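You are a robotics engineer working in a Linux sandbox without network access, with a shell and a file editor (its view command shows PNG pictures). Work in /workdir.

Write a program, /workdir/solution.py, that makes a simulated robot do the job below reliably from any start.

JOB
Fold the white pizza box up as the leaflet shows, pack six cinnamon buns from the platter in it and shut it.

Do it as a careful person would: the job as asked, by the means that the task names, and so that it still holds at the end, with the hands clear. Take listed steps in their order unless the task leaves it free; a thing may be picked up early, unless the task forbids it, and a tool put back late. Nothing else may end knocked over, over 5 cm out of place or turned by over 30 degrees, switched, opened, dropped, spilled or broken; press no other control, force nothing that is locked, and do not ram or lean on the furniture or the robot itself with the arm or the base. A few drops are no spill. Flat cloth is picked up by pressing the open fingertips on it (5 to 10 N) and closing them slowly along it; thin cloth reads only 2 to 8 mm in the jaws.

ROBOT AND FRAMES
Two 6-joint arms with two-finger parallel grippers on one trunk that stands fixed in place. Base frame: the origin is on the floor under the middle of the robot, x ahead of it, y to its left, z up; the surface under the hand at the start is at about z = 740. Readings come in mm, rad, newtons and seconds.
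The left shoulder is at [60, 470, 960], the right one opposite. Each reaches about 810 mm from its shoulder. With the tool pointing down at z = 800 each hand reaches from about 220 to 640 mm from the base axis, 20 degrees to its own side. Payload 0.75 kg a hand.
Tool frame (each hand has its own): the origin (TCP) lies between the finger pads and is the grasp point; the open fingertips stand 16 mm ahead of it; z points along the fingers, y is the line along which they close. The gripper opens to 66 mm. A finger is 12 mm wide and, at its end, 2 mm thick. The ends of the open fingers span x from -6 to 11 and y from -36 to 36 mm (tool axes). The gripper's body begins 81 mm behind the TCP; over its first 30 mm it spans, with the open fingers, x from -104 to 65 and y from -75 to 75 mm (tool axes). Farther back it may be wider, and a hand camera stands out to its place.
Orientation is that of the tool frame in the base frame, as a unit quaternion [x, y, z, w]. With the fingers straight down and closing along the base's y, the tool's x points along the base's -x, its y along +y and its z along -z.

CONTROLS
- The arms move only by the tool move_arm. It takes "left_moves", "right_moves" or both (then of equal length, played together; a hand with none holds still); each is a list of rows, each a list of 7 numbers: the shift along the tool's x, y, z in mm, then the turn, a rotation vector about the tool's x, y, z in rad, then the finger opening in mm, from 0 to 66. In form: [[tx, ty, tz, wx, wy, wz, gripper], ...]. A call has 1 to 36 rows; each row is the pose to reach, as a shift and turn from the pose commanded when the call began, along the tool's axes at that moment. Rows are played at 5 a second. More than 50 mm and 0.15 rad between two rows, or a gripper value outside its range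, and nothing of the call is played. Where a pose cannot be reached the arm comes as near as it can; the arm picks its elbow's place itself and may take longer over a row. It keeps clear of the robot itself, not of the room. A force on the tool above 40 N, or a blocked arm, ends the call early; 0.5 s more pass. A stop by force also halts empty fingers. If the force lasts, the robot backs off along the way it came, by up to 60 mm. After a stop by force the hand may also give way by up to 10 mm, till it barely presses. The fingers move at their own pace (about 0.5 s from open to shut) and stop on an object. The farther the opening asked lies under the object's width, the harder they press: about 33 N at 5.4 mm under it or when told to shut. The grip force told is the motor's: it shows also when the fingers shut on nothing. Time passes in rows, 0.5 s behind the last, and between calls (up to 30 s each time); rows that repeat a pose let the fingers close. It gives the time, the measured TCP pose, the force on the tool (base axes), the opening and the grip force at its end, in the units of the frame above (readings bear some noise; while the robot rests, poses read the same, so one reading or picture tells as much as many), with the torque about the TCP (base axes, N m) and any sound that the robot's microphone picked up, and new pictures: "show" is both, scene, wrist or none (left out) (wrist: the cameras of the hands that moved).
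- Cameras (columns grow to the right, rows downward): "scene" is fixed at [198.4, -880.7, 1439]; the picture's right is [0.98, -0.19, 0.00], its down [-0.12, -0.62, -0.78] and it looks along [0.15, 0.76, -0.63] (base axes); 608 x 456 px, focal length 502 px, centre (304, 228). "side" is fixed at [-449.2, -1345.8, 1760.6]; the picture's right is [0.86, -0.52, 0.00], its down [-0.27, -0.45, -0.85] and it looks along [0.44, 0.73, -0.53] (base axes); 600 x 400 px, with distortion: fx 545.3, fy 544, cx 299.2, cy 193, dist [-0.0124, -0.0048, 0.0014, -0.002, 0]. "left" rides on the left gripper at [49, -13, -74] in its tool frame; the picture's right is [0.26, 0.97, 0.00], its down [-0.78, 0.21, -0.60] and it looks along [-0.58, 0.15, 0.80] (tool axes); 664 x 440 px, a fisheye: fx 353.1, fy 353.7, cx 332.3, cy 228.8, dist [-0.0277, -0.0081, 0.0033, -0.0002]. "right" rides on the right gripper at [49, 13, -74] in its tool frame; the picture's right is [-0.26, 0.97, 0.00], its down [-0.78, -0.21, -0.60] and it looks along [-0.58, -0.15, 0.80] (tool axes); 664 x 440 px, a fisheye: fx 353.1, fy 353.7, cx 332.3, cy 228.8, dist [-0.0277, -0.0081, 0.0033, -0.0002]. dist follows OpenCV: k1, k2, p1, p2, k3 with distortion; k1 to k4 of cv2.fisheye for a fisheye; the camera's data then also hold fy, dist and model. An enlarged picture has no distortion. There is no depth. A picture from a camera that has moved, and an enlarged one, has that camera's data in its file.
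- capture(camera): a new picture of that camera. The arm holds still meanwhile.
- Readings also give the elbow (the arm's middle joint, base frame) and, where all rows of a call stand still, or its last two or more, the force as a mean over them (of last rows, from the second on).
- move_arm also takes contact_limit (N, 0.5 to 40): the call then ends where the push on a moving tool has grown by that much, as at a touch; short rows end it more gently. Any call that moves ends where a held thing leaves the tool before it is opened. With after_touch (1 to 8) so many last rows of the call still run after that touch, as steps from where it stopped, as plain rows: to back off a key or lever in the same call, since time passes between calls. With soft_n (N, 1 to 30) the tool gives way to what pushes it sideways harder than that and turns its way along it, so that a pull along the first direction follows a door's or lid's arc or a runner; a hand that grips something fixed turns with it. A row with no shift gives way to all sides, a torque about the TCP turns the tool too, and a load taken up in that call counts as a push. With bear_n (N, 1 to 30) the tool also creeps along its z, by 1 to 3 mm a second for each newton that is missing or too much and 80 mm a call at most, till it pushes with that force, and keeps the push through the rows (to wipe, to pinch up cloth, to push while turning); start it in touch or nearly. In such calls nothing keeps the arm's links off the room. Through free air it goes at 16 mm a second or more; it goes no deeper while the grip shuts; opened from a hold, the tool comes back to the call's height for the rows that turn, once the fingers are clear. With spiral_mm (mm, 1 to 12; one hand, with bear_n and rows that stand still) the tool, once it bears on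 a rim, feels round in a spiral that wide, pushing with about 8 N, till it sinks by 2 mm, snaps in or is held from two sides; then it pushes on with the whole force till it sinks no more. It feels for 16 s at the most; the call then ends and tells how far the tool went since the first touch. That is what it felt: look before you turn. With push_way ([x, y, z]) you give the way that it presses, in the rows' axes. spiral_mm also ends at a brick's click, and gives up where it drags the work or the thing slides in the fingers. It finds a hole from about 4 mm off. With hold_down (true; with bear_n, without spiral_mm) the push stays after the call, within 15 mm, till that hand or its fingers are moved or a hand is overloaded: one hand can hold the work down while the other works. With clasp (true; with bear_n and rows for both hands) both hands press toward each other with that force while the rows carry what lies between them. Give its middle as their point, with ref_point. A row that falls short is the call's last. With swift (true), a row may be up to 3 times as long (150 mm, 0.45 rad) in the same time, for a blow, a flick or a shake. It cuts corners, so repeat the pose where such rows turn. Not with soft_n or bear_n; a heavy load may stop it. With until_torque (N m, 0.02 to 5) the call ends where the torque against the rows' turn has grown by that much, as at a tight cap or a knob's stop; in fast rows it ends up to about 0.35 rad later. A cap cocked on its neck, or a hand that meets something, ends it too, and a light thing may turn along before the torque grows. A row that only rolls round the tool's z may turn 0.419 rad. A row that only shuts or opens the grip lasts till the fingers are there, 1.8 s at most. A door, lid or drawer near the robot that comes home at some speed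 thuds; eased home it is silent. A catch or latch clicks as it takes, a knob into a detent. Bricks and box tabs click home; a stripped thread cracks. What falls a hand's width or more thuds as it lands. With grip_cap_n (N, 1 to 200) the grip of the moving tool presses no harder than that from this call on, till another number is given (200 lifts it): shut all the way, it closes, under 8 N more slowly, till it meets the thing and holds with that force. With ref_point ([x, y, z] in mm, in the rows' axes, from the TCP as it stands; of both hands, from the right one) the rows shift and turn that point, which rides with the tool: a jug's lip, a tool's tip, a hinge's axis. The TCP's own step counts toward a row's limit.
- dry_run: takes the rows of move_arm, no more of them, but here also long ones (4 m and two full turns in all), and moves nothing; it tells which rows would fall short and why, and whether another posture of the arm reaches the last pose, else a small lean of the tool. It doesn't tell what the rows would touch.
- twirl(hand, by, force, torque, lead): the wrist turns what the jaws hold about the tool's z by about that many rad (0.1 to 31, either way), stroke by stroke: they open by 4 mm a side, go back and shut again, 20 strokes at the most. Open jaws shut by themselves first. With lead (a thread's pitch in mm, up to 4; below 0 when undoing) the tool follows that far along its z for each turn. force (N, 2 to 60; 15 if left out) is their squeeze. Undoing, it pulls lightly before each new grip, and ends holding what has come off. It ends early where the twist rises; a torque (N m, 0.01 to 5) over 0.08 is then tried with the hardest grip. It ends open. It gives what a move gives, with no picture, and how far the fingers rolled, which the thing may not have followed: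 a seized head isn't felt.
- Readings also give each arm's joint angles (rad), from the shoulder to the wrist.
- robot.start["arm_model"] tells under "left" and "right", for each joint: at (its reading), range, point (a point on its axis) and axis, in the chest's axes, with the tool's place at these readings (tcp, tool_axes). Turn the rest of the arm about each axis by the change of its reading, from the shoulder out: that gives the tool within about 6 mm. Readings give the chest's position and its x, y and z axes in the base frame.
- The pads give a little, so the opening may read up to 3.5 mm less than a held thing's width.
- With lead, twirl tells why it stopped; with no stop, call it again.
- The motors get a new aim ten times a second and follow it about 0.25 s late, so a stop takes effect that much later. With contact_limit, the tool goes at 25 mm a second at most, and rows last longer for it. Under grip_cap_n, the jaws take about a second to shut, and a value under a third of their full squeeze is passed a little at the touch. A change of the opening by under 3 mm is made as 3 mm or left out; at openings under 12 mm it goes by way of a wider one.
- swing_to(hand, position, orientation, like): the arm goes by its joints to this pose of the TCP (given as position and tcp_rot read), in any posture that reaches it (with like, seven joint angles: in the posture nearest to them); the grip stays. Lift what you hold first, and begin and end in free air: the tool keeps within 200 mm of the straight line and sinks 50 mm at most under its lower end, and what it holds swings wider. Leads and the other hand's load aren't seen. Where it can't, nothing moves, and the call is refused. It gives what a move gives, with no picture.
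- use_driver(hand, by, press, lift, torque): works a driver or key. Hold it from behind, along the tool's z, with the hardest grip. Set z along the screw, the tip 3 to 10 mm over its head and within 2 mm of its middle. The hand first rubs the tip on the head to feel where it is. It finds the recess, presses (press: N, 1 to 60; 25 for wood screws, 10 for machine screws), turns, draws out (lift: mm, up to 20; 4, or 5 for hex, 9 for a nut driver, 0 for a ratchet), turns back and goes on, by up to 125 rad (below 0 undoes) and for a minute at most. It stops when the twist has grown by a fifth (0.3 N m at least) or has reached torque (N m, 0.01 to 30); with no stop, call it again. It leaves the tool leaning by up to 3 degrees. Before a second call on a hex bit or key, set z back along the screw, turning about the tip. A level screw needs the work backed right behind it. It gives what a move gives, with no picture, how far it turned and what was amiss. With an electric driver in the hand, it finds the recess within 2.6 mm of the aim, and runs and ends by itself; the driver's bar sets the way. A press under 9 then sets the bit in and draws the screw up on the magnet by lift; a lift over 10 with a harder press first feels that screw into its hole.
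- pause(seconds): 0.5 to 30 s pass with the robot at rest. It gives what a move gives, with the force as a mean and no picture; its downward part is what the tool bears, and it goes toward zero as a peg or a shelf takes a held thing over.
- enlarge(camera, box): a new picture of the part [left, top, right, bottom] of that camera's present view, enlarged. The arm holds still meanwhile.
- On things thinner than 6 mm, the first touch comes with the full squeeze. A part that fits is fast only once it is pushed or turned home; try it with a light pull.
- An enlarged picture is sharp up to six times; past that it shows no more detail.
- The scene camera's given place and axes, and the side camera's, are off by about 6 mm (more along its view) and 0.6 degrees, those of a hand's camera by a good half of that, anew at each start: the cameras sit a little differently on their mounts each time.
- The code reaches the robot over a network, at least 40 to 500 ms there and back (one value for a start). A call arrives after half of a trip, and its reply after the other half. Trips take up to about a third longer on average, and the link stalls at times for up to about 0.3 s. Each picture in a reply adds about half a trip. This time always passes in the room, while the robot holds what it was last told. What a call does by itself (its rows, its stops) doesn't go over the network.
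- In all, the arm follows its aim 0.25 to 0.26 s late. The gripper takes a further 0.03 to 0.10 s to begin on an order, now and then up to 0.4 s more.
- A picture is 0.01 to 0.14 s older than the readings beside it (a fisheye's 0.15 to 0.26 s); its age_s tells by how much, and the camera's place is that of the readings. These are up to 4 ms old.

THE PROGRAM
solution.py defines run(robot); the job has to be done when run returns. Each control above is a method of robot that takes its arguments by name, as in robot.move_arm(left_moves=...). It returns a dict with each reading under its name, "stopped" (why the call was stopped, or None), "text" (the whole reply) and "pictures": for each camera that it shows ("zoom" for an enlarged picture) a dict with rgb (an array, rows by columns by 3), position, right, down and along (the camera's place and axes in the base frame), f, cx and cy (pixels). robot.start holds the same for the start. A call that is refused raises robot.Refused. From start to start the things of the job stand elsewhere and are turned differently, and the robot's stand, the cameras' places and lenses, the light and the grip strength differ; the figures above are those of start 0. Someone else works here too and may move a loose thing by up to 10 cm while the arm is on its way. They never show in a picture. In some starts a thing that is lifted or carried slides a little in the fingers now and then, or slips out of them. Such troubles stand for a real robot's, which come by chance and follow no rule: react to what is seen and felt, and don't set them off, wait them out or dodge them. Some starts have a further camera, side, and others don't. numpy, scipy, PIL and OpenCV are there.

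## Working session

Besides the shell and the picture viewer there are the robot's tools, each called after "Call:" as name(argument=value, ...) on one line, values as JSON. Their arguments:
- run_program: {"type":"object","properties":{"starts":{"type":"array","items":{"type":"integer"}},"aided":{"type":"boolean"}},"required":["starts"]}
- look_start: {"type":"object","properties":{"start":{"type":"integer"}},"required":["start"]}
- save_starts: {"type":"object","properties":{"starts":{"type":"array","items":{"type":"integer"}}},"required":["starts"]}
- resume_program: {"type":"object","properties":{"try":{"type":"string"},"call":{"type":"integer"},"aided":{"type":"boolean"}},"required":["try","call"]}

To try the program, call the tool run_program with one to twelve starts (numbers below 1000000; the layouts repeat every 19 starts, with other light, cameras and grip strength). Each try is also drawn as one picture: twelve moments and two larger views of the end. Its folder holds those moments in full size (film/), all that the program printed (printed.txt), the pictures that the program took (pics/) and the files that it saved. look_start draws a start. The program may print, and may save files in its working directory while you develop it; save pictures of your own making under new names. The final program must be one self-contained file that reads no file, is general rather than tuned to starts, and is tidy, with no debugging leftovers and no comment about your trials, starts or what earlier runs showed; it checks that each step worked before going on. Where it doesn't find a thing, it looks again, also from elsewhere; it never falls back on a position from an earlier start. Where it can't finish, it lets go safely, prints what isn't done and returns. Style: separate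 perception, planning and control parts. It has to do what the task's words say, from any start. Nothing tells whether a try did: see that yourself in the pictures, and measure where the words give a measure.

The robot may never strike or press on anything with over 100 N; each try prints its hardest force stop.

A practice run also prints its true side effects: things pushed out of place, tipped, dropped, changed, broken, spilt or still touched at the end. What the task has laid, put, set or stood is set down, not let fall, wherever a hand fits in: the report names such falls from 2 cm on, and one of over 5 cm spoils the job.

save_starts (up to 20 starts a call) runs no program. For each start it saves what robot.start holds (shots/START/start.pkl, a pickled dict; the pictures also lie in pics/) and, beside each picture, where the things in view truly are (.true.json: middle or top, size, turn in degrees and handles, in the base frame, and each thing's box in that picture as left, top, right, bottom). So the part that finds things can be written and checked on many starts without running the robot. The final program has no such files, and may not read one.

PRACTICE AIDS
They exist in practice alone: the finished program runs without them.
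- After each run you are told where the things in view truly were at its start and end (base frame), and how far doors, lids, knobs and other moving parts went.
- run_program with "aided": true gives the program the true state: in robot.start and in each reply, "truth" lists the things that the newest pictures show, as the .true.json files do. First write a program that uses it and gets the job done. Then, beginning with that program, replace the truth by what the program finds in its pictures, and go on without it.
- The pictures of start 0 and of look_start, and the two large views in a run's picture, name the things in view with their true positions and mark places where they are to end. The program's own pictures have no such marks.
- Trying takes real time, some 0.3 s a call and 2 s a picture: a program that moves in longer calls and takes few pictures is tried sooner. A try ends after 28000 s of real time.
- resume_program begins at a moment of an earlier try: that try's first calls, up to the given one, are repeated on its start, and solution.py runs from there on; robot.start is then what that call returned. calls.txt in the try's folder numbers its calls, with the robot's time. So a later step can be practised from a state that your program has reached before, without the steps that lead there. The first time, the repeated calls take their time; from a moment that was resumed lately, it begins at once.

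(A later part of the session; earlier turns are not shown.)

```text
start 42: the program ran to its end; ended at 927 s after 609 calls; force stops 6, the hardest at 43 N; side effects: none; picture: runs/088_start42/film.png
truly, at the start (base frame, mm): white pizza box middle [439.0, -230.0, 741.0], turned 171.0 degrees; cinnamon bun middle [339.0, 69.0, 762.0], turned 147.0 degrees; white pizza box inside top [438.0, -231.0, 743.0], turned 171.0 degrees; cinnamon bun middle [437.0, 137.0, 762.0], turned -146.0 degrees; cinnamon bun middle [422.0, 54.0, 762.0], turned -79.0 degrees; cinnamon bun middle [506.0, 39.0, 762.0], turned 55.0 degrees; cinnamon bun middle [521.0, 122.0, 762.0], turned -12.0 degrees; cinnamon bun middle [353.0, 151.0, 762.0], turned 80.0 degrees; white pizza box back wall middle [421.0, -342.0, 741.0], turned to -0.0 degrees (shut 90.0, open 0.0); platter middle [430.0, 95.0, 745.0], turned -100.0 degrees; white pizza box left side middle [565.0, -250.0, 741.0], turned to 0.0 degrees (shut 90.0, open 0.0); white pizza box front wall middle [457.0, -118.0, 741.0], turned to -0.0 degrees (shut 90.0, open 0.0); white pizza box right side middle [312.0, -209.0, 741.0], turned to 0.0 degrees (shut 90.0, open 0.0); white pizza box left back ear middle [547.0, -361.0, 741.0], turned to 0.0 degrees (shut 90.0, open 0.0); white pizza box wall top middle [462.0, -88.0, 741.0], turned to -0.0 degrees (shut 90.0, open 0.0); white pizza box right back ear middle [294.0, -320.0, 741.0], turned to 0.0 degrees (shut 90.0, open 0.0)
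truly, at the end (base frame, mm): white pizza box middle [347.0, -154.0, 742.0], turned 176.0 degrees; cinnamon bun middle [338.0, 70.0, 762.0], turned 147.0 degrees; white pizza box inside top [346.0, -156.0, 743.0], turned 176.0 degrees; cinnamon bun middle [437.0, 137.0, 762.0], turned -146.0 degrees; cinnamon bun middle [422.0, 54.0, 762.0], turned -79.0 degrees; cinnamon bun middle [506.0, 39.0, 762.0], turned 55.0 degrees; cinnamon bun middle [521.0, 122.0, 762.0], turned -12.0 degrees; cinnamon bun middle [353.0, 151.0, 762.0], turned 80.0 degrees; white pizza box right back ear middle [231.0, -258.0, 768.0], turned to -5.4 degrees (shut 90.0, open 0.0); white pizza box right side middle [243.0, -146.0, 768.0], turned to 84.4 degrees (shut 90.0, open 0.0); white pizza box back wall middle [338.0, -267.0, 742.0], turned to -0.0 degrees (shut 90.0, open 0.0); white pizza box inner wall middle [354.0, -61.0, 797.0], turned to 77.9 degrees (shut 90.0, open 0.0); platter middle [430.0, 95.0, 745.0], turned -100.0 degrees; white pizza box left back ear middle [445.0, -274.0, 768.0], turned to -6.5 degrees (shut 90.0, open 0.0); white pizza box right front ear middle [278.0, -62.0, 771.0], turned to 83.3 degrees (shut 90.0, open 0.0); white pizza box left side middle [450.0, -162.0, 768.0], turned to 84.4 degrees (shut 90.0, open 0.0)
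truly, parts that move: white pizza box back wall turns from 90 (shut) to 0 (open) degrees: -0 at the start, -0.1 to 0.4 on the way, -0 at the end; white pizza box left side turns from 90 (shut) to 0 (open) degrees: 0 at the start, 0 to 142.1 on the way, 84.4 at the end; white pizza box front wall turns from 90 (shut) to 0 (open) degrees: -0 at the start, -0.1 to 93.8 on the way, 53.2 at the end; white pizza box right side turns from 90 (shut) to 0 (open) degrees: 0 at the start, 0 to 144 on the way, 84.4 at the end; white pizza box left back ear turns from 90 (shut) to 0 (open) degrees: 0 at the start, -18.3 to 0 on the way, -6.5 at the end; white pizza box wall top turns from 90 (shut) to 0 (open) degrees: -0 at the start, -0.3 to 71.3 on the way, 35.7 at the end; white pizza box right back ear turns from 90 (shut) to 0 (open) degrees: 0 at the start, -19.8 to 0 on the way, -5.4 at the end; white pizza box left front ear turns from 90 (shut) to 0 (open) degrees: -0 at the start, -18.1 to 116.9 on the way, 83.3 at the end

start 44: the program ran to its end; ended at 1823 s after 1023 calls; force stops 4, the hardest at 44 N; side effects: none; picture: runs/088_start44/film.png
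truly, at the start (base frame, mm): white pizza box middle [343.0, -222.0, 741.0], turned -175.0 degrees; cinnamon bun middle [255.0, 184.0, 762.0], turned 93.0 degrees; white pizza box inside top [343.0, -223.0, 743.0], turned -175.0 degrees; cinnamon bun middle [339.0, 189.0, 762.0], turned -133.0 degrees; cinnamon bun middle [424.0, 193.0, 762.0], turned 1.0 degrees; cinnamon bun middle [259.0, 101.0, 762.0], turned 160.0 degrees; cinnamon bun middle [429.0, 109.0, 762.0], turned 68.0 degrees; cinnamon bun middle [344.0, 105.0, 762.0], turned -66.0 degrees; platter middle [342.0, 147.0, 745.0], turned -87.0 degrees; white pizza box inner wall middle [328.0, -50.0, 741.0], turned to -0.0 degrees (shut 90.0, open 0.0); white pizza box wall top middle [330.0, -79.0, 741.0], turned to -0.0 degrees (shut 90.0, open 0.0); white pizza box front wall middle [333.0, -109.0, 741.0], turned to -0.0 degrees (shut 90.0, open 0.0); white pizza box right front ear middle [206.0, -121.0, 741.0], turned to -0.0 degrees (shut 90.0, open 0.0); white pizza box left front ear middle [461.0, -98.0, 741.0], turned to -0.0 degrees (shut 90.0, open 0.0); white pizza box right side middle [216.0, -233.0, 741.0], turned to 0.0 degrees (shut 90.0, open 0.0); white pizza box left side middle [471.0, -210.0, 741.0], turned to 0.0 degrees (shut 90.0, open 0.0)
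truly, at the end (base frame, mm): white pizza box middle [329.0, -82.0, 741.0], turned -175.0 degrees; cinnamon bun middle [390.0, -115.0, 755.0], turned -176.0 degrees; white pizza box inside top [329.0, -84.0, 743.0], turned -175.0 degrees; cinnamon bun middle [277.0, -123.0, 755.0], turned -159.0 degrees; cinnamon bun middle [330.0, -120.0, 755.0], turned -103.0 degrees; cinnamon bun middle [385.0, -53.0, 755.0], turned 31.0 degrees; cinnamon bun middle [270.0, -59.0, 755.0], turned -99.0 degrees; cinnamon bun middle [325.0, -55.0, 755.0], turned 72.0 degrees; platter middle [342.0, 147.0, 745.0], turned -87.0 degrees; white pizza box wall top middle [323.0, 1.0, 795.0], turned to 86.3 degrees (shut 90.0, open 0.0); white pizza box front wall middle [322.0, 5.0, 768.0], turned to 89.5 degrees (shut 90.0, open 0.0); white pizza box left front ear middle [395.0, 7.0, 768.0], turned to 89.6 degrees (shut 90.0, open 0.0); white pizza box inner wall middle [323.0, -2.0, 769.0], turned to 94.1 degrees (shut 90.0, open 0.0); white pizza box lid flap middle [323.0, -6.0, 771.0], turned to 85.5 degrees (shut 90.0, open 0.0); white pizza box right front ear middle [251.0, -4.0, 768.0], turned to 89.6 degrees (shut 90.0, open 0.0); white pizza box lid middle [330.0, -89.0, 794.0], turned to 93.0 degrees (shut 90.0, open 0.0)
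truly, parts that move: white pizza box inner wall turns from 90 (shut) to 0 (open) degrees: -0 at the start, -0 to 153.8 on the way, 94.1 at the end; white pizza box wall top turns from 90 (shut) to 0 (open) degrees: -0 at the start, -0.9 to 88.1 on the way, 86.3 at the end; white pizza box front wall turns from 90 (shut) to 0 (open) degrees: -0 at the start, -0.1 to 91.7 on the way, 89.5 at the end; white pizza box right front ear turns from 90 (shut) to 0 (open) degrees: -0 at the start, -7.7 to 97.5 on the way, 89.6 at the end; white pizza box left front ear turns from 90 (shut) to 0 (open) degrees: -0 at the start, -18.6 to 97.8 on the way, 89.6 at the end; white pizza box right side turns from 90 (shut) to 0 (open) degrees: 0 at the start, 0 to 137.8 on the way, 89.1 at the end; white pizza box left side turns from 90 (shut) to 0 (open) degrees: 0 at the start, 0 to 142.8 on the way, 89.2 at the end; white pizza box back wall turns from 90 (shut) to 0 (open) degrees: -0 at the start, -0.2 to 90.5 on the way, 87.6 at the end

start 49: the program ran to its end; ended at 1904 s after 1029 calls; force stops 2, the hardest at 42 N; side effects: none; picture: runs/088_start49/film.png
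truly, at the start (base frame, mm): white pizza box middle [358.0, -183.0, 741.0], turned -164.0 degrees; cinnamon bun middle [266.0, 183.0, 762.0], turned 91.0 degrees; white pizza box inside top [358.0, -185.0, 743.0], turned -164.0 degrees; cinnamon bun middle [351.0, 184.0, 762.0], turned -135.0 degrees; cinnamon bun middle [438.0, 102.0, 762.0], turned 66.0 degrees; cinnamon bun middle [353.0, 100.0, 762.0], turned -68.0 degrees; cinnamon bun middle [268.0, 99.0, 762.0], turned 158.0 degrees; cinnamon bun middle [436.0, 186.0, 762.0], turned -1.0 degrees; white pizza box front wall middle [327.0, -74.0, 741.0], turned to -0.0 degrees (shut 90.0, open 0.0); white pizza box wall top middle [319.0, -46.0, 741.0], turned to -0.0 degrees (shut 90.0, open 0.0); white pizza box inner wall middle [311.0, -17.0, 741.0], turned to -0.0 degrees (shut 90.0, open 0.0); white pizza box left front ear middle [451.0, -41.0, 741.0], turned to -0.0 degrees (shut 90.0, open 0.0); white pizza box right front ear middle [204.0, -109.0, 741.0], turned to -0.0 degrees (shut 90.0, open 0.0); white pizza box left side middle [481.0, -149.0, 741.0], turned to 0.0 degrees (shut 90.0, open 0.0); platter middle [352.0, 142.0, 745.0], turned -89.0 degrees; white pizza box right side middle [234.0, -218.0, 741.0], turned to 0.0 degrees (shut 90.0, open 0.0)
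truly, at the end (base frame, mm): white pizza box middle [327.0, -84.0, 741.0], turned -175.0 degrees; cinnamon bun middle [390.0, -119.0, 755.0], turned 151.0 degrees; white pizza box inside top [328.0, -86.0, 743.0], turned -175.0 degrees; cinnamon bun middle [273.0, -127.0, 755.0], turned -163.0 degrees; cinnamon bun middle [329.0, -124.0, 755.0], turned -151.0 degrees; cinnamon bun middle [384.0, -57.0, 755.0], turned -28.0 degrees; cinnamon bun middle [266.0, -62.0, 755.0], turned -44.0 degrees; cinnamon bun middle [324.0, -60.0, 755.0], turned 71.0 degrees; platter middle [352.0, 142.0, 745.0], turned -89.0 degrees; white pizza box wall top middle [320.0, -1.0, 795.0], turned to 82.5 degrees (shut 90.0, open 0.0); white pizza box front wall middle [320.0, 2.0, 768.0], turned to 89.5 degrees (shut 90.0, open 0.0); white pizza box left front ear middle [393.0, 5.0, 768.0], turned to 89.6 degrees (shut 90.0, open 0.0); white pizza box lid flap middle [321.0, -9.0, 774.0], turned to 88.5 degrees (shut 90.0, open 0.0); white pizza box inner wall middle [321.0, -5.0, 769.0], turned to 96.6 degrees (shut 90.0, open 0.0); white pizza box right front ear middle [248.0, -7.0, 768.0], turned to 89.6 degrees (shut 90.0, open 0.0); white pizza box lid middle [328.0, -91.0, 795.0], turned to 91.3 degrees (shut 90.0, open 0.0)
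truly, parts that move: white pizza box front wall turns from 90 (shut) to 0 (open) degrees: -0 at the start, -0.1 to 90.8 on the way, 89.5 at the end; white pizza box wall top turns from 90 (shut) to 0 (open) degrees: -0 at the start, -0.3 to 83.7 on the way, 82.5 at the end; white pizza box inner wall turns from 90 (shut) to 0 (open) degrees: -0 at the start, -0 to 150.7 on the way, 96.6 at the end; white pizza box left front ear turns from 90 (shut) to 0 (open) degrees: -0 at the start, -23.2 to 96.5 on the way, 89.6 at the end; white pizza box right front ear turns from 90 (shut) to 0 (open) degrees: -0 at the start, -13.4 to 93.2 on the way, 89.6 at the end; white pizza box left side turns from 90 (shut) to 0 (open) degrees: 0 at the start, 0 to 144.7 on the way, 88.9 at the end; white pizza box right side turns from 90 (shut) to 0 (open) degrees: 0 at the start, 0 to 141 on the way, 88.9 at the end; white pizza box back wall turns from 90 (shut) to 0 (open) degrees: -0 at the start, -0.3 to 90.5 on the way, 88.2 at the end

start 52: the program ran to its end; ended at 1916 s after 1100 calls; force stops 2, the hardest at 52 N; side effects: none; picture: runs/088_start52/film.png
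truly, at the start (base frame, mm): white pizza box middle [373.0, -169.0, 741.0], turned 176.0 degrees; cinnamon bun middle [266.0, 77.0, 762.0], turned 173.0 degrees; white pizza box inside top [372.0, -170.0, 743.0], turned 176.0 degrees; cinnamon bun middle [429.0, 124.0, 762.0], turned 81.0 degrees; cinnamon bun middle [347.0, 100.0, 762.0], turned -53.0 degrees; cinnamon bun middle [324.0, 181.0, 762.0], turned -120.0 degrees; cinnamon bun middle [405.0, 205.0, 762.0], turned 14.0 degrees; cinnamon bun middle [242.0, 157.0, 762.0], turned 106.0 degrees; white pizza box front wall middle [380.0, -56.0, 741.0], turned to -0.0 degrees (shut 90.0, open 0.0); white pizza box wall top middle [382.0, -26.0, 741.0], turned to -0.0 degrees (shut 90.0, open 0.0); white pizza box inner wall middle [384.0, 3.0, 741.0], turned to -0.0 degrees (shut 90.0, open 0.0); white pizza box right front ear middle [252.0, -48.0, 741.0], turned to -0.0 degrees (shut 90.0, open 0.0); white pizza box right side middle [245.0, -160.0, 741.0], turned to 0.0 degrees (shut 90.0, open 0.0); white pizza box left front ear middle [508.0, -65.0, 741.0], turned to -0.0 degrees (shut 90.0, open 0.0); white pizza box left side middle [500.0, -177.0, 741.0], turned to 0.0 degrees (shut 90.0, open 0.0); white pizza box back wall middle [365.0, -282.0, 741.0], turned to -0.0 degrees (shut 90.0, open 0.0)
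truly, at the end (base frame, mm): white pizza box middle [309.0, -86.0, 741.0], turned -176.0 degrees; cinnamon bun middle [370.0, -121.0, 755.0], turned -164.0 degrees; white pizza box inside top [309.0, -87.0, 743.0], turned -176.0 degrees; cinnamon bun middle [253.0, -124.0, 755.0], turned -115.0 degrees; cinnamon bun middle [313.0, -124.0, 755.0], turned 41.0 degrees; cinnamon bun middle [363.0, -55.0, 755.0], turned -102.0 degrees; cinnamon bun middle [250.0, -65.0, 755.0], turned -85.0 degrees; cinnamon bun middle [303.0, -58.0, 755.0], turned 98.0 degrees; platter middle [335.0, 141.0, 745.0], turned -74.0 degrees; white pizza box wall top middle [302.0, -2.0, 795.0], turned to 85.4 degrees (shut 90.0, open 0.0); white pizza box left front ear middle [375.0, 3.0, 768.0], turned to 89.6 degrees (shut 90.0, open 0.0); white pizza box front wall middle [302.0, 1.0, 768.0], turned to 89.5 degrees (shut 90.0, open 0.0); white pizza box inner wall middle [303.0, -6.0, 769.0], turned to 93.8 degrees (shut 90.0, open 0.0); white pizza box lid flap middle [303.0, -11.0, 771.0], turned to 86.9 degrees (shut 90.0, open 0.0); white pizza box right front ear middle [230.0, -8.0, 768.0], turned to 89.6 degrees (shut 90.0, open 0.0); white pizza box lid middle [309.0, -93.0, 794.0], turned to 92.9 degrees (shut 90.0, open 0.0)
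truly, parts that move: white pizza box front wall turns from 90 (shut) to 0 (open) degrees: -0 at the start, -0.5 to 93.4 on the way, 89.5 at the end; white pizza box wall top turns from 90 (shut) to 0 (open) degrees: -0 at the start, -0.3 to 86.9 on the way, 85.4 at the end; white pizza box inner wall turns from 90 (shut) to 0 (open) degrees: -0 at the start, -0 to 150.6 on the way, 93.8 at the end; white pizza box right front ear turns from 90 (shut) to 0 (open) degrees: -0 at the start, -10.1 to 102.9 on the way, 89.6 at the end; white pizza box right side turns from 90 (shut) to 0 (open) degrees: 0 at the start, 0 to 139.5 on the way, 89.2 at the end; white pizza box left front ear turns from 90 (shut) to 0 (open) degrees: -0 at the start, -26.9 to 102.9 on the way, 89.6 at the end; white pizza box left side turns from 90 (shut) to 0 (open) degrees: 0 at the start, 0 to 145.5 on the way, 89.1 at the end; white pizza box back wall turns from 90 (shut) to 0 (open) degrees: -0 at the start, -0.2 to 90.5 on the way, 87.7 at the end

start 53: the program ran to its end; ended at 2110 s after 1117 calls; force stops 8, the hardest at 40 N; side effects: none; picture: runs/088_start53/film.png
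truly, at the start (base frame, mm): white pizza box middle [472.0, -254.0, 741.0], turned 180.0 degrees; cinnamon bun middle [544.0, 149.0, 762.0], turned 7.0 degrees; white pizza box inside top [472.0, -256.0, 743.0], turned 180.0 degrees; cinnamon bun middle [460.0, 136.0, 762.0], turned -127.0 degrees; cinnamon bun middle [376.0, 122.0, 762.0], turned 99.0 degrees; cinnamon bun middle [473.0, 53.0, 762.0], turned -60.0 degrees; cinnamon bun middle [389.0, 39.0, 762.0], turned 166.0 degrees; cinnamon bun middle [557.0, 66.0, 762.0], turned 74.0 degrees; white pizza box right front ear middle [345.0, -141.0, 741.0], turned to -0.0 degrees (shut 90.0, open 0.0); platter middle [467.0, 94.0, 745.0], turned -81.0 degrees; white pizza box right side middle [344.0, -253.0, 741.0], turned to 0.0 degrees (shut 90.0, open 0.0); white pizza box front wall middle [473.0, -141.0, 741.0], turned to -0.0 degrees (shut 90.0, open 0.0); white pizza box wall top middle [473.0, -111.0, 741.0], turned to -0.0 degrees (shut 90.0, open 0.0); white pizza box inner wall middle [473.0, -81.0, 741.0], turned to -0.0 degrees (shut 90.0, open 0.0); white pizza box right back ear middle [343.0, -366.0, 741.0], turned to 0.0 degrees (shut 90.0, open 0.0); white pizza box back wall middle [471.0, -367.0, 741.0], turned to -0.0 degrees (shut 90.0, open 0.0)
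truly, at the end (base frame, mm): white pizza box middle [314.0, -98.0, 741.0], turned -176.0 degrees; cinnamon bun middle [372.0, -132.0, 755.0], turned 138.0 degrees; white pizza box inside top [314.0, -100.0, 743.0], turned -176.0 degrees; cinnamon bun middle [260.0, -138.0, 755.0], turned 157.0 degrees; cinnamon bun middle [313.0, -135.0, 755.0], turned 177.0 degrees; cinnamon bun middle [370.0, -70.0, 755.0], turned -10.0 degrees; cinnamon bun middle [255.0, -74.0, 755.0], turned -130.0 degrees; cinnamon bun middle [309.0, -72.0, 755.0], turned 70.0 degrees; white pizza box wall top middle [308.0, -15.0, 795.0], turned to 86.5 degrees (shut 90.0, open 0.0); platter middle [467.0, 96.0, 745.0], turned -82.0 degrees; white pizza box front wall middle [308.0, -12.0, 768.0], turned to 89.5 degrees (shut 90.0, open 0.0); white pizza box left front ear middle [380.0, -10.0, 768.0], turned to 89.6 degrees (shut 90.0, open 0.0); white pizza box lid flap middle [308.0, -22.0, 772.0], turned to 90.2 degrees (shut 90.0, open 0.0); white pizza box inner wall middle [308.0, -19.0, 769.0], turned to 92.8 degrees (shut 90.0, open 0.0); white pizza box right front ear middle [236.0, -20.0, 768.0], turned to 89.6 degrees (shut 90.0, open 0.0); white pizza box lid middle [314.0, -103.0, 794.0], turned to 90.0 degrees (shut 90.0, open 0.0)
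truly, parts that move: white pizza box right front ear turns from 90 (shut) to 0 (open) degrees: -0 at the start, -13.1 to 100.9 on the way, 89.6 at the end; white pizza box right side turns from 90 (shut) to 0 (open) degrees: 0 at the start, 0 to 140.9 on the way, 89.1 at the end; white pizza box front wall turns from 90 (shut) to 0 (open) degrees: -0 at the start, -0.1 to 92.9 on the way, 89.5 at the end; white pizza box wall top turns from 90 (shut) to 0 (open) degrees: -0 at the start, -0.5 to 87.4 on the way, 86.5 at the end; white pizza box inner wall turns from 90 (shut) to 0 (open) degrees: -0 at the start, -0 to 152.4 on the way, 92.8 at the end; white pizza box right back ear turns from 90 (shut) to 0 (open) degrees: 0 at the start, -13 to 90 on the way, 89.8 at the end; white pizza box back wall turns from 90 (shut) to 0 (open) degrees: -0 at the start, -0.1 to 90.5 on the way, 90.2 at the end; white pizza box left side turns from 90 (shut) to 0 (open) degrees: 0 at the start, 0 to 144.9 on the way, 89.1 at the end

start 54: the program ran to its end; ended at 1678 s after 1034 calls; force stops 4, the hardest at 52 N; side effects: none; picture: runs/088_start54/film.png
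truly, at the start (base frame, mm): white pizza box middle [428.0, -155.0, 741.0], turned -165.0 degrees; cinnamon bun middle [543.0, 98.0, 762.0], turned 61.0 degrees; white pizza box inside top [428.0, -157.0, 743.0], turned -165.0 degrees; cinnamon bun middle [549.0, 182.0, 762.0], turned -6.0 degrees; cinnamon bun middle [379.0, 193.0, 762.0], turned 86.0 degrees; cinnamon bun middle [464.0, 188.0, 762.0], turned -140.0 degrees; cinnamon bun middle [403.0, -67.0, 755.0], turned 157.0 degrees; cinnamon bun middle [459.0, 104.0, 762.0], turned -73.0 degrees; white pizza box right side middle [304.0, -189.0, 741.0], turned to 0.0 degrees (shut 90.0, open 0.0); white pizza box right front ear middle [275.0, -80.0, 741.0], turned to 0.0 degrees (shut 90.0, open 0.0); white pizza box front wall middle [399.0, -46.0, 741.0], turned to 0.0 degrees (shut 90.0, open 0.0); white pizza box wall top middle [391.0, -17.0, 741.0], turned to 0.0 degrees (shut 90.0, open 0.0); white pizza box inner wall middle [383.0, 11.0, 741.0], turned to -0.0 degrees (shut 90.0, open 0.0); white pizza box right back ear middle [333.0, -297.0, 741.0], turned to 0.0 degrees (shut 90.0, open 0.0); white pizza box back wall middle [457.0, -265.0, 741.0], turned to -0.0 degrees (shut 90.0, open 0.0); white pizza box left side middle [552.0, -122.0, 741.0], turned to 0.0 degrees (shut 90.0, open 0.0)
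truly, at the end (base frame, mm): white pizza box middle [314.0, -83.0, 741.0], turned -179.0 degrees; cinnamon bun middle [260.0, -117.0, 755.0], turned 94.0 degrees; white pizza box inside top [314.0, -84.0, 743.0], turned -179.0 degrees; cinnamon bun middle [373.0, -123.0, 755.0], turned 112.0 degrees; cinnamon bun middle [313.0, -121.0, 755.0], turned -135.0 degrees; cinnamon bun middle [367.0, -56.0, 755.0], turned -75.0 degrees; cinnamon bun middle [255.0, -55.0, 755.0], turned -95.0 degrees; cinnamon bun middle [310.0, -57.0, 755.0], turned 53.0 degrees; white pizza box wall top middle [313.0, 1.0, 795.0], turned to 83.6 degrees (shut 90.0, open 0.0); platter middle [461.0, 146.0, 745.0], turned -94.0 degrees; white pizza box front wall middle [312.0, 4.0, 768.0], turned to 89.5 degrees (shut 90.0, open 0.0); white pizza box left front ear middle [385.0, 2.0, 768.0], turned to 89.6 degrees (shut 90.0, open 0.0); white pizza box inner wall middle [313.0, -3.0, 769.0], turned to 95.6 degrees (shut 90.0, open 0.0); white pizza box lid flap middle [313.0, -7.0, 770.0], turned to 87.4 degrees (shut 90.0, open 0.0); white pizza box right front ear middle [240.0, 0.0, 768.0], turned to 89.6 degrees (shut 90.0, open 0.0); white pizza box lid middle [314.0, -89.0, 793.0], turned to 92.5 degrees (shut 90.0, open 0.0)
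truly, parts that move: white pizza box right side turns from 90 (shut) to 0 (open) degrees: 0 at the start, 0 to 136.6 on the way, 88.9 at the end; white pizza box right front ear turns from 90 (shut) to 0 (open) degrees: 0 at the start, -4.2 to 99.7 on the way, 89.6 at the end; white pizza box front wall turns from 90 (shut) to 0 (open) degrees: 0 at the start, -0.1 to 92.5 on the way, 89.5 at the end; white pizza box wall top turns from 90 (shut) to 0 (open) degrees: 0 at the start, -0.7 to 84.9 on the way, 83.6 at the end; white pizza box inner wall turns from 90 (shut) to 0 (open) degrees: -0 at the start, -0 to 151.8 on the way, 95.6 at the end; white pizza box right back ear turns from 90 (shut) to 0 (open) degrees: 0 at the start, -4.1 to 90 on the way, 89.6 at the end; white pizza box back wall turns from 90 (shut) to 0 (open) degrees: -0 at the start, -0.2 to 90.5 on the way, 88.3 at the end; white pizza box left side turns from 90 (shut) to 0 (open) degrees: 0 at the start, 0 to 144.3 on the way, 89 at the end

start 55: the program ran to its end; ended at 1280 s after 632 calls; force stops 8, the hardest at 47 N; side effects: none; picture: runs/088_start55/film.png
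truly, at the start (base frame, mm): white pizza box middle [399.0, -274.0, 741.0], turned 145.0 degrees; cinnamon bun middle [320.0, 142.0, 762.0], turned 90.0 degrees; white pizza box inside top [398.0, -275.0, 743.0], turned 145.0 degrees; cinnamon bun middle [320.0, 58.0, 762.0], turned 157.0 degrees; cinnamon bun middle [490.0, 142.0, 762.0], turned -2.0 degrees; cinnamon bun middle [405.0, 58.0, 762.0], turned -69.0 degrees; cinnamon bun middle [490.0, 58.0, 762.0], turned 65.0 degrees; cinnamon bun middle [405.0, 142.0, 762.0], turned -136.0 degrees; white pizza box right side middle [294.0, -201.0, 741.0], turned to 0.0 degrees (shut 90.0, open 0.0); white pizza box right front ear middle [358.0, -109.0, 741.0], turned to -0.0 degrees (shut 90.0, open 0.0); white pizza box front wall middle [463.0, -181.0, 741.0], turned to -0.0 degrees (shut 90.0, open 0.0); white pizza box wall top middle [480.0, -156.0, 741.0], turned to -0.0 degrees (shut 90.0, open 0.0); white pizza box inner wall middle [497.0, -132.0, 741.0], turned to -0.0 degrees (shut 90.0, open 0.0); platter middle [405.0, 100.0, 745.0], turned -90.0 degrees; white pizza box right back ear middle [230.0, -294.0, 741.0], turned to 0.0 degrees (shut 90.0, open 0.0); white pizza box back wall middle [335.0, -367.0, 741.0], turned to -0.0 degrees (shut 90.0, open 0.0)
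truly, at the end (base frame, mm): white pizza box middle [329.0, -157.0, 742.0], turned -177.0 degrees; cinnamon bun middle [320.0, 143.0, 762.0], turned 90.0 degrees; white pizza box inside top [330.0, -158.0, 743.0], turned -177.0 degrees; cinnamon bun middle [320.0, 65.0, 762.0], turned 156.0 degrees; cinnamon bun middle [490.0, 142.0, 762.0], turned -2.0 degrees; cinnamon bun middle [405.0, 59.0, 762.0], turned -69.0 degrees; cinnamon bun middle [490.0, 58.0, 762.0], turned 65.0 degrees; cinnamon bun middle [405.0, 143.0, 762.0], turned -136.0 degrees; white pizza box right back ear middle [227.0, -275.0, 767.0], turned to -8.9 degrees (shut 90.0, open 0.0); white pizza box right side middle [225.0, -163.0, 768.0], turned to 83.5 degrees (shut 90.0, open 0.0); platter middle [405.0, 101.0, 745.0], turned -90.0 degrees; white pizza box inner wall middle [324.0, -57.0, 796.0], turned to 84.2 degrees (shut 90.0, open 0.0); white pizza box back wall middle [336.0, -270.0, 742.0], turned to 0.0 degrees (shut 90.0, open 0.0); white pizza box right front ear middle [249.0, -73.0, 771.0], turned to 81.0 degrees (shut 90.0, open 0.0); white pizza box left back ear middle [445.0, -262.0, 767.0], turned to -8.2 degrees (shut 90.0, open 0.0); white pizza box left side middle [434.0, -151.0, 768.0], turned to 82.9 degrees (shut 90.0, open 0.0)
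truly, parts that move: white pizza box right side turns from 90 (shut) to 0 (open) degrees: 0 at the start, 0 to 141.4 on the way, 83.5 at the end; white pizza box right front ear turns from 90 (shut) to 0 (open) degrees: -0 at the start, -17.8 to 96.1 on the way, 81 at the end; white pizza box front wall turns from 90 (shut) to 0 (open) degrees: -0 at the start, -0.1 to 91.7 on the way, 47 at the end; white pizza box wall top turns from 90 (shut) to 0 (open) degrees: -0 at the start, -0.2 to 58 on the way, 29 at the end; white pizza box inner wall turns from 90 (shut) to 0 (open) degrees: -0 at the start, -0 to 152.9 on the way, 84.2 at the end; white pizza box right back ear turns from 90 (shut) to 0 (open) degrees: 0 at the start, -17.8 to 0 on the way, -8.9 at the end; white pizza box back wall turns from 90 (shut) to 0 (open) degrees: -0 at the start, -0.3 to 0.4 on the way, 0 at the end; white pizza box left side turns from 90 (shut) to 0 (open) degrees: 0 at the start, 0 to 143.1 on the way, 82.9 at the end

start 45: the program ran to its end; ended at 1666 s after 1078 calls; force stops 3, the hardest at 49 N; side effects: none; picture: runs/088_start45/film.png
truly, at the start (base frame, mm): white pizza box middle [452.0, -199.0, 741.0], turned -175.0 degrees; cinnamon bun middle [405.0, 58.0, 762.0], turned -69.0 degrees; white pizza box inside top [452.0, -201.0, 743.0], turned -175.0 degrees; cinnamon bun middle [320.0, 142.0, 762.0], turned 90.0 degrees; cinnamon bun middle [490.0, 142.0, 762.0], turned -2.0 degrees; cinnamon bun middle [320.0, 58.0, 762.0], turned 157.0 degrees; cinnamon bun middle [435.0, -109.0, 755.0], turned -32.0 degrees; cinnamon bun middle [405.0, 142.0, 762.0], turned -136.0 degrees; platter middle [405.0, 100.0, 745.0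], turned -90.0 degrees; white pizza box right side middle [324.0, -210.0, 741.0], turned to 0.0 degrees (shut 90.0, open 0.0); white pizza box right front ear middle [315.0, -98.0, 741.0], turned to 0.0 degrees (shut 90.0, open 0.0); white pizza box inner wall middle [437.0, -27.0, 741.0], turned to -0.0 degrees (shut 90.0, open 0.0); white pizza box right back ear middle [334.0, -322.0, 741.0], turned to 0.0 degrees (shut 90.0, open 0.0); white pizza box wall top middle [440.0, -56.0, 741.0], turned to 0.0 degrees (shut 90.0, open 0.0); white pizza box front wall middle [442.0, -86.0, 741.0], turned to 0.0 degrees (shut 90.0, open 0.0); white pizza box back wall middle [462.0, -312.0, 741.0], turned to -0.0 degrees (shut 90.0, open 0.0)
truly, at the end (base frame, mm): white pizza box middle [315.0, -90.0, 741.0], turned -175.0 degrees; cinnamon bun middle [309.0, -59.0, 755.0], turned -62.0 degrees; white pizza box inside top [316.0, -92.0, 743.0], turned -175.0 degrees; cinnamon bun middle [375.0, -120.0, 755.0], turned 130.0 degrees; cinnamon bun middle [259.0, -130.0, 755.0], turned -176.0 degrees; cinnamon bun middle [319.0, -127.0, 755.0], turned -155.0 degrees; cinnamon bun middle [369.0, -60.0, 755.0], turned -60.0 degrees; cinnamon bun middle [255.0, -72.0, 755.0], turned -79.0 degrees; platter middle [405.0, 100.0, 745.0], turned -90.0 degrees; white pizza box wall top middle [307.0, -7.0, 795.0], turned to 81.9 degrees (shut 90.0, open 0.0); white pizza box left front ear middle [380.0, 0.0, 768.0], turned to 89.6 degrees (shut 90.0, open 0.0); white pizza box front wall middle [307.0, -4.0, 768.0], turned to 89.5 degrees (shut 90.0, open 0.0); white pizza box inner wall middle [308.0, -11.0, 769.0], turned to 97.3 degrees (shut 90.0, open 0.0); white pizza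 box lid flap middle [308.0, -15.0, 770.0], turned to 86.6 degrees (shut 90.0, open 0.0); white pizza box right front ear middle [235.0, -14.0, 768.0], turned to 89.6 degrees (shut 90.0, open 0.0); white pizza box lid middle [316.0, -97.0, 793.0], turned to 93.2 degrees (shut 90.0, open 0.0)
truly, parts that move: white pizza box right side turns from 90 (shut) to 0 (open) degrees: 0 at the start, 0 to 140.5 on the way, 88.9 at the end; white pizza box right front ear turns from 90 (shut) to 0 (open) degrees: 0 at the start, -12.3 to 96 on the way, 89.6 at the end; white pizza box inner wall turns from 90 (shut) to 0 (open) degrees: -0 at the start, -0 to 153.1 on the way, 97.3 at the end; white pizza box right back ear turns from 90 (shut) to 0 (open) degrees: 0 at the start, -12.2 to 90 on the way, 89.4 at the end; white pizza box wall top turns from 90 (shut) to 0 (open) degrees: 0 at the start, -0.3 to 83.6 on the way, 81.9 at the end; white pizza box front wall turns from 90 (shut) to 0 (open) degrees: 0 at the start, -0.1 to 91 on the way, 89.5 at the end; white pizza box back wall turns from 90 (shut) to 0 (open) degrees: -0 at the start, -0.2 to 90.5 on the way, 87.7 at the end; white pizza box left front ear turns from 90 (shut) to 0 (open) degrees: 0 at the start, -23.1 to 94.9 on the way, 89.6 at the end

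start 43: the program ran to its end; ended at 2564 s after 1298 calls; force stops 7, the hardest at 51 N; side effects: none; picture: runs/088_start43/film.png
truly, at the start (base frame, mm): white pizza box middle [394.0, -260.0, 741.0], turned 158.0 degrees; cinnamon bun middle [428.0, 146.0, 762.0], turned 2.0 degrees; white pizza box inside top [394.0, -261.0, 743.0], turned 158.0 degrees; cinnamon bun middle [258.0, 133.0, 762.0], turned 94.0 degrees; cinnamon bun middle [265.0, 49.0, 762.0], turned 161.0 degrees; cinnamon bun middle [343.0, 140.0, 762.0], turned -132.0 degrees; cinnamon bun middle [434.0, 62.0, 762.0], turned 69.0 degrees; cinnamon bun middle [349.0, 56.0, 762.0], turned -65.0 degrees; platter middle [346.0, 98.0, 745.0], turned -86.0 degrees; white pizza box right front ear middle [317.0, -108.0, 741.0], turned to -0.0 degrees (shut 90.0, open 0.0); white pizza box right side middle [275.0, -212.0, 741.0], turned to 0.0 degrees (shut 90.0, open 0.0); white pizza box front wall middle [436.0, -154.0, 741.0], turned to -0.0 degrees (shut 90.0, open 0.0); white pizza box wall top middle [447.0, -127.0, 741.0], turned to -0.0 degrees (shut 90.0, open 0.0); white pizza box inner wall middle [458.0, -99.0, 741.0], turned to -0.0 degrees (shut 90.0, open 0.0); white pizza box right back ear middle [234.0, -317.0, 741.0], turned to 0.0 degrees (shut 90.0, open 0.0); white pizza box back wall middle [353.0, -365.0, 741.0], turned to -0.0 degrees (shut 90.0, open 0.0)
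truly, at the end (base frame, mm): white pizza box middle [314.0, -91.0, 741.0], turned -171.0 degrees; cinnamon bun middle [378.0, -118.0, 755.0], turned -168.0 degrees; white pizza box inside top [314.0, -93.0, 743.0], turned -171.0 degrees; cinnamon bun middle [261.0, -137.0, 755.0], turned -163.0 degrees; cinnamon bun middle [317.0, -130.0, 755.0], turned -97.0 degrees; cinnamon bun middle [310.0, -65.0, 755.0], turned 80.0 degrees; platter middle [346.0, 98.0, 745.0], turned -86.0 degrees; white pizza box wall top middle [301.0, -8.0, 795.0], turned to 84.1 degrees (shut 90.0, open 0.0); white pizza box left front ear middle [373.0, 3.0, 768.0], turned to 89.6 degrees (shut 90.0, open 0.0); white pizza box front wall middle [301.0, -5.0, 768.0], turned to 89.5 degrees (shut 90.0, open 0.0); white pizza box inner wall middle [302.0, -12.0, 769.0], turned to 95.1 degrees (shut 90.0, open 0.0); white pizza box lid flap middle [302.0, -17.0, 767.0], turned to 85.6 degrees (shut 90.0, open 0.0); white pizza box right front ear middle [230.0, -20.0, 768.0], turned to 89.6 degrees (shut 90.0, open 0.0); white pizza box lid middle [315.0, -98.0, 792.0], turned to 94.2 degrees (shut 90.0, open 0.0); white pizza box left side middle [414.0, -75.0, 768.0], turned to 89.6 degrees (shut 90.0, open 0.0); white pizza box left lid wing middle [411.0, -80.0, 771.0], turned to 89.3 degrees (shut 90.0, open 0.0)
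truly, parts that move: white pizza box right front ear turns from 90 (shut) to 0 (open) degrees: -0 at the start, -13.5 to 98.7 on the way, 89.6 at the end; white pizza box right side turns from 90 (shut) to 0 (open) degrees: 0 at the start, 0 to 139.7 on the way, 89 at the end; white pizza box front wall turns from 90 (shut) to 0 (open) degrees: -0 at the start, -0.1 to 91.2 on the way, 89.5 at the end; white pizza box wall top turns from 90 (shut) to 0 (open) degrees: -0 at the start, -0.3 to 85.3 on the way, 84.1 at the end; white pizza box inner wall turns from 90 (shut) to 0 (open) degrees: -0 at the start, -0 to 154.4 on the way, 95.1 at the end; white pizza box right back ear turns from 90 (shut) to 0 (open) degrees: 0 at the start, -13.5 to 90 on the way, 89.4 at the end; white pizza box back wall turns from 90 (shut) to 0 (open) degrees: -0 at the start, -2.8 to 90.5 on the way, 87 at the end; white pizza box left side turns from 90 (shut) to 0 (open) degrees: 0 at the start, 0 to 145.4 on the way, 89.6 at the end
```

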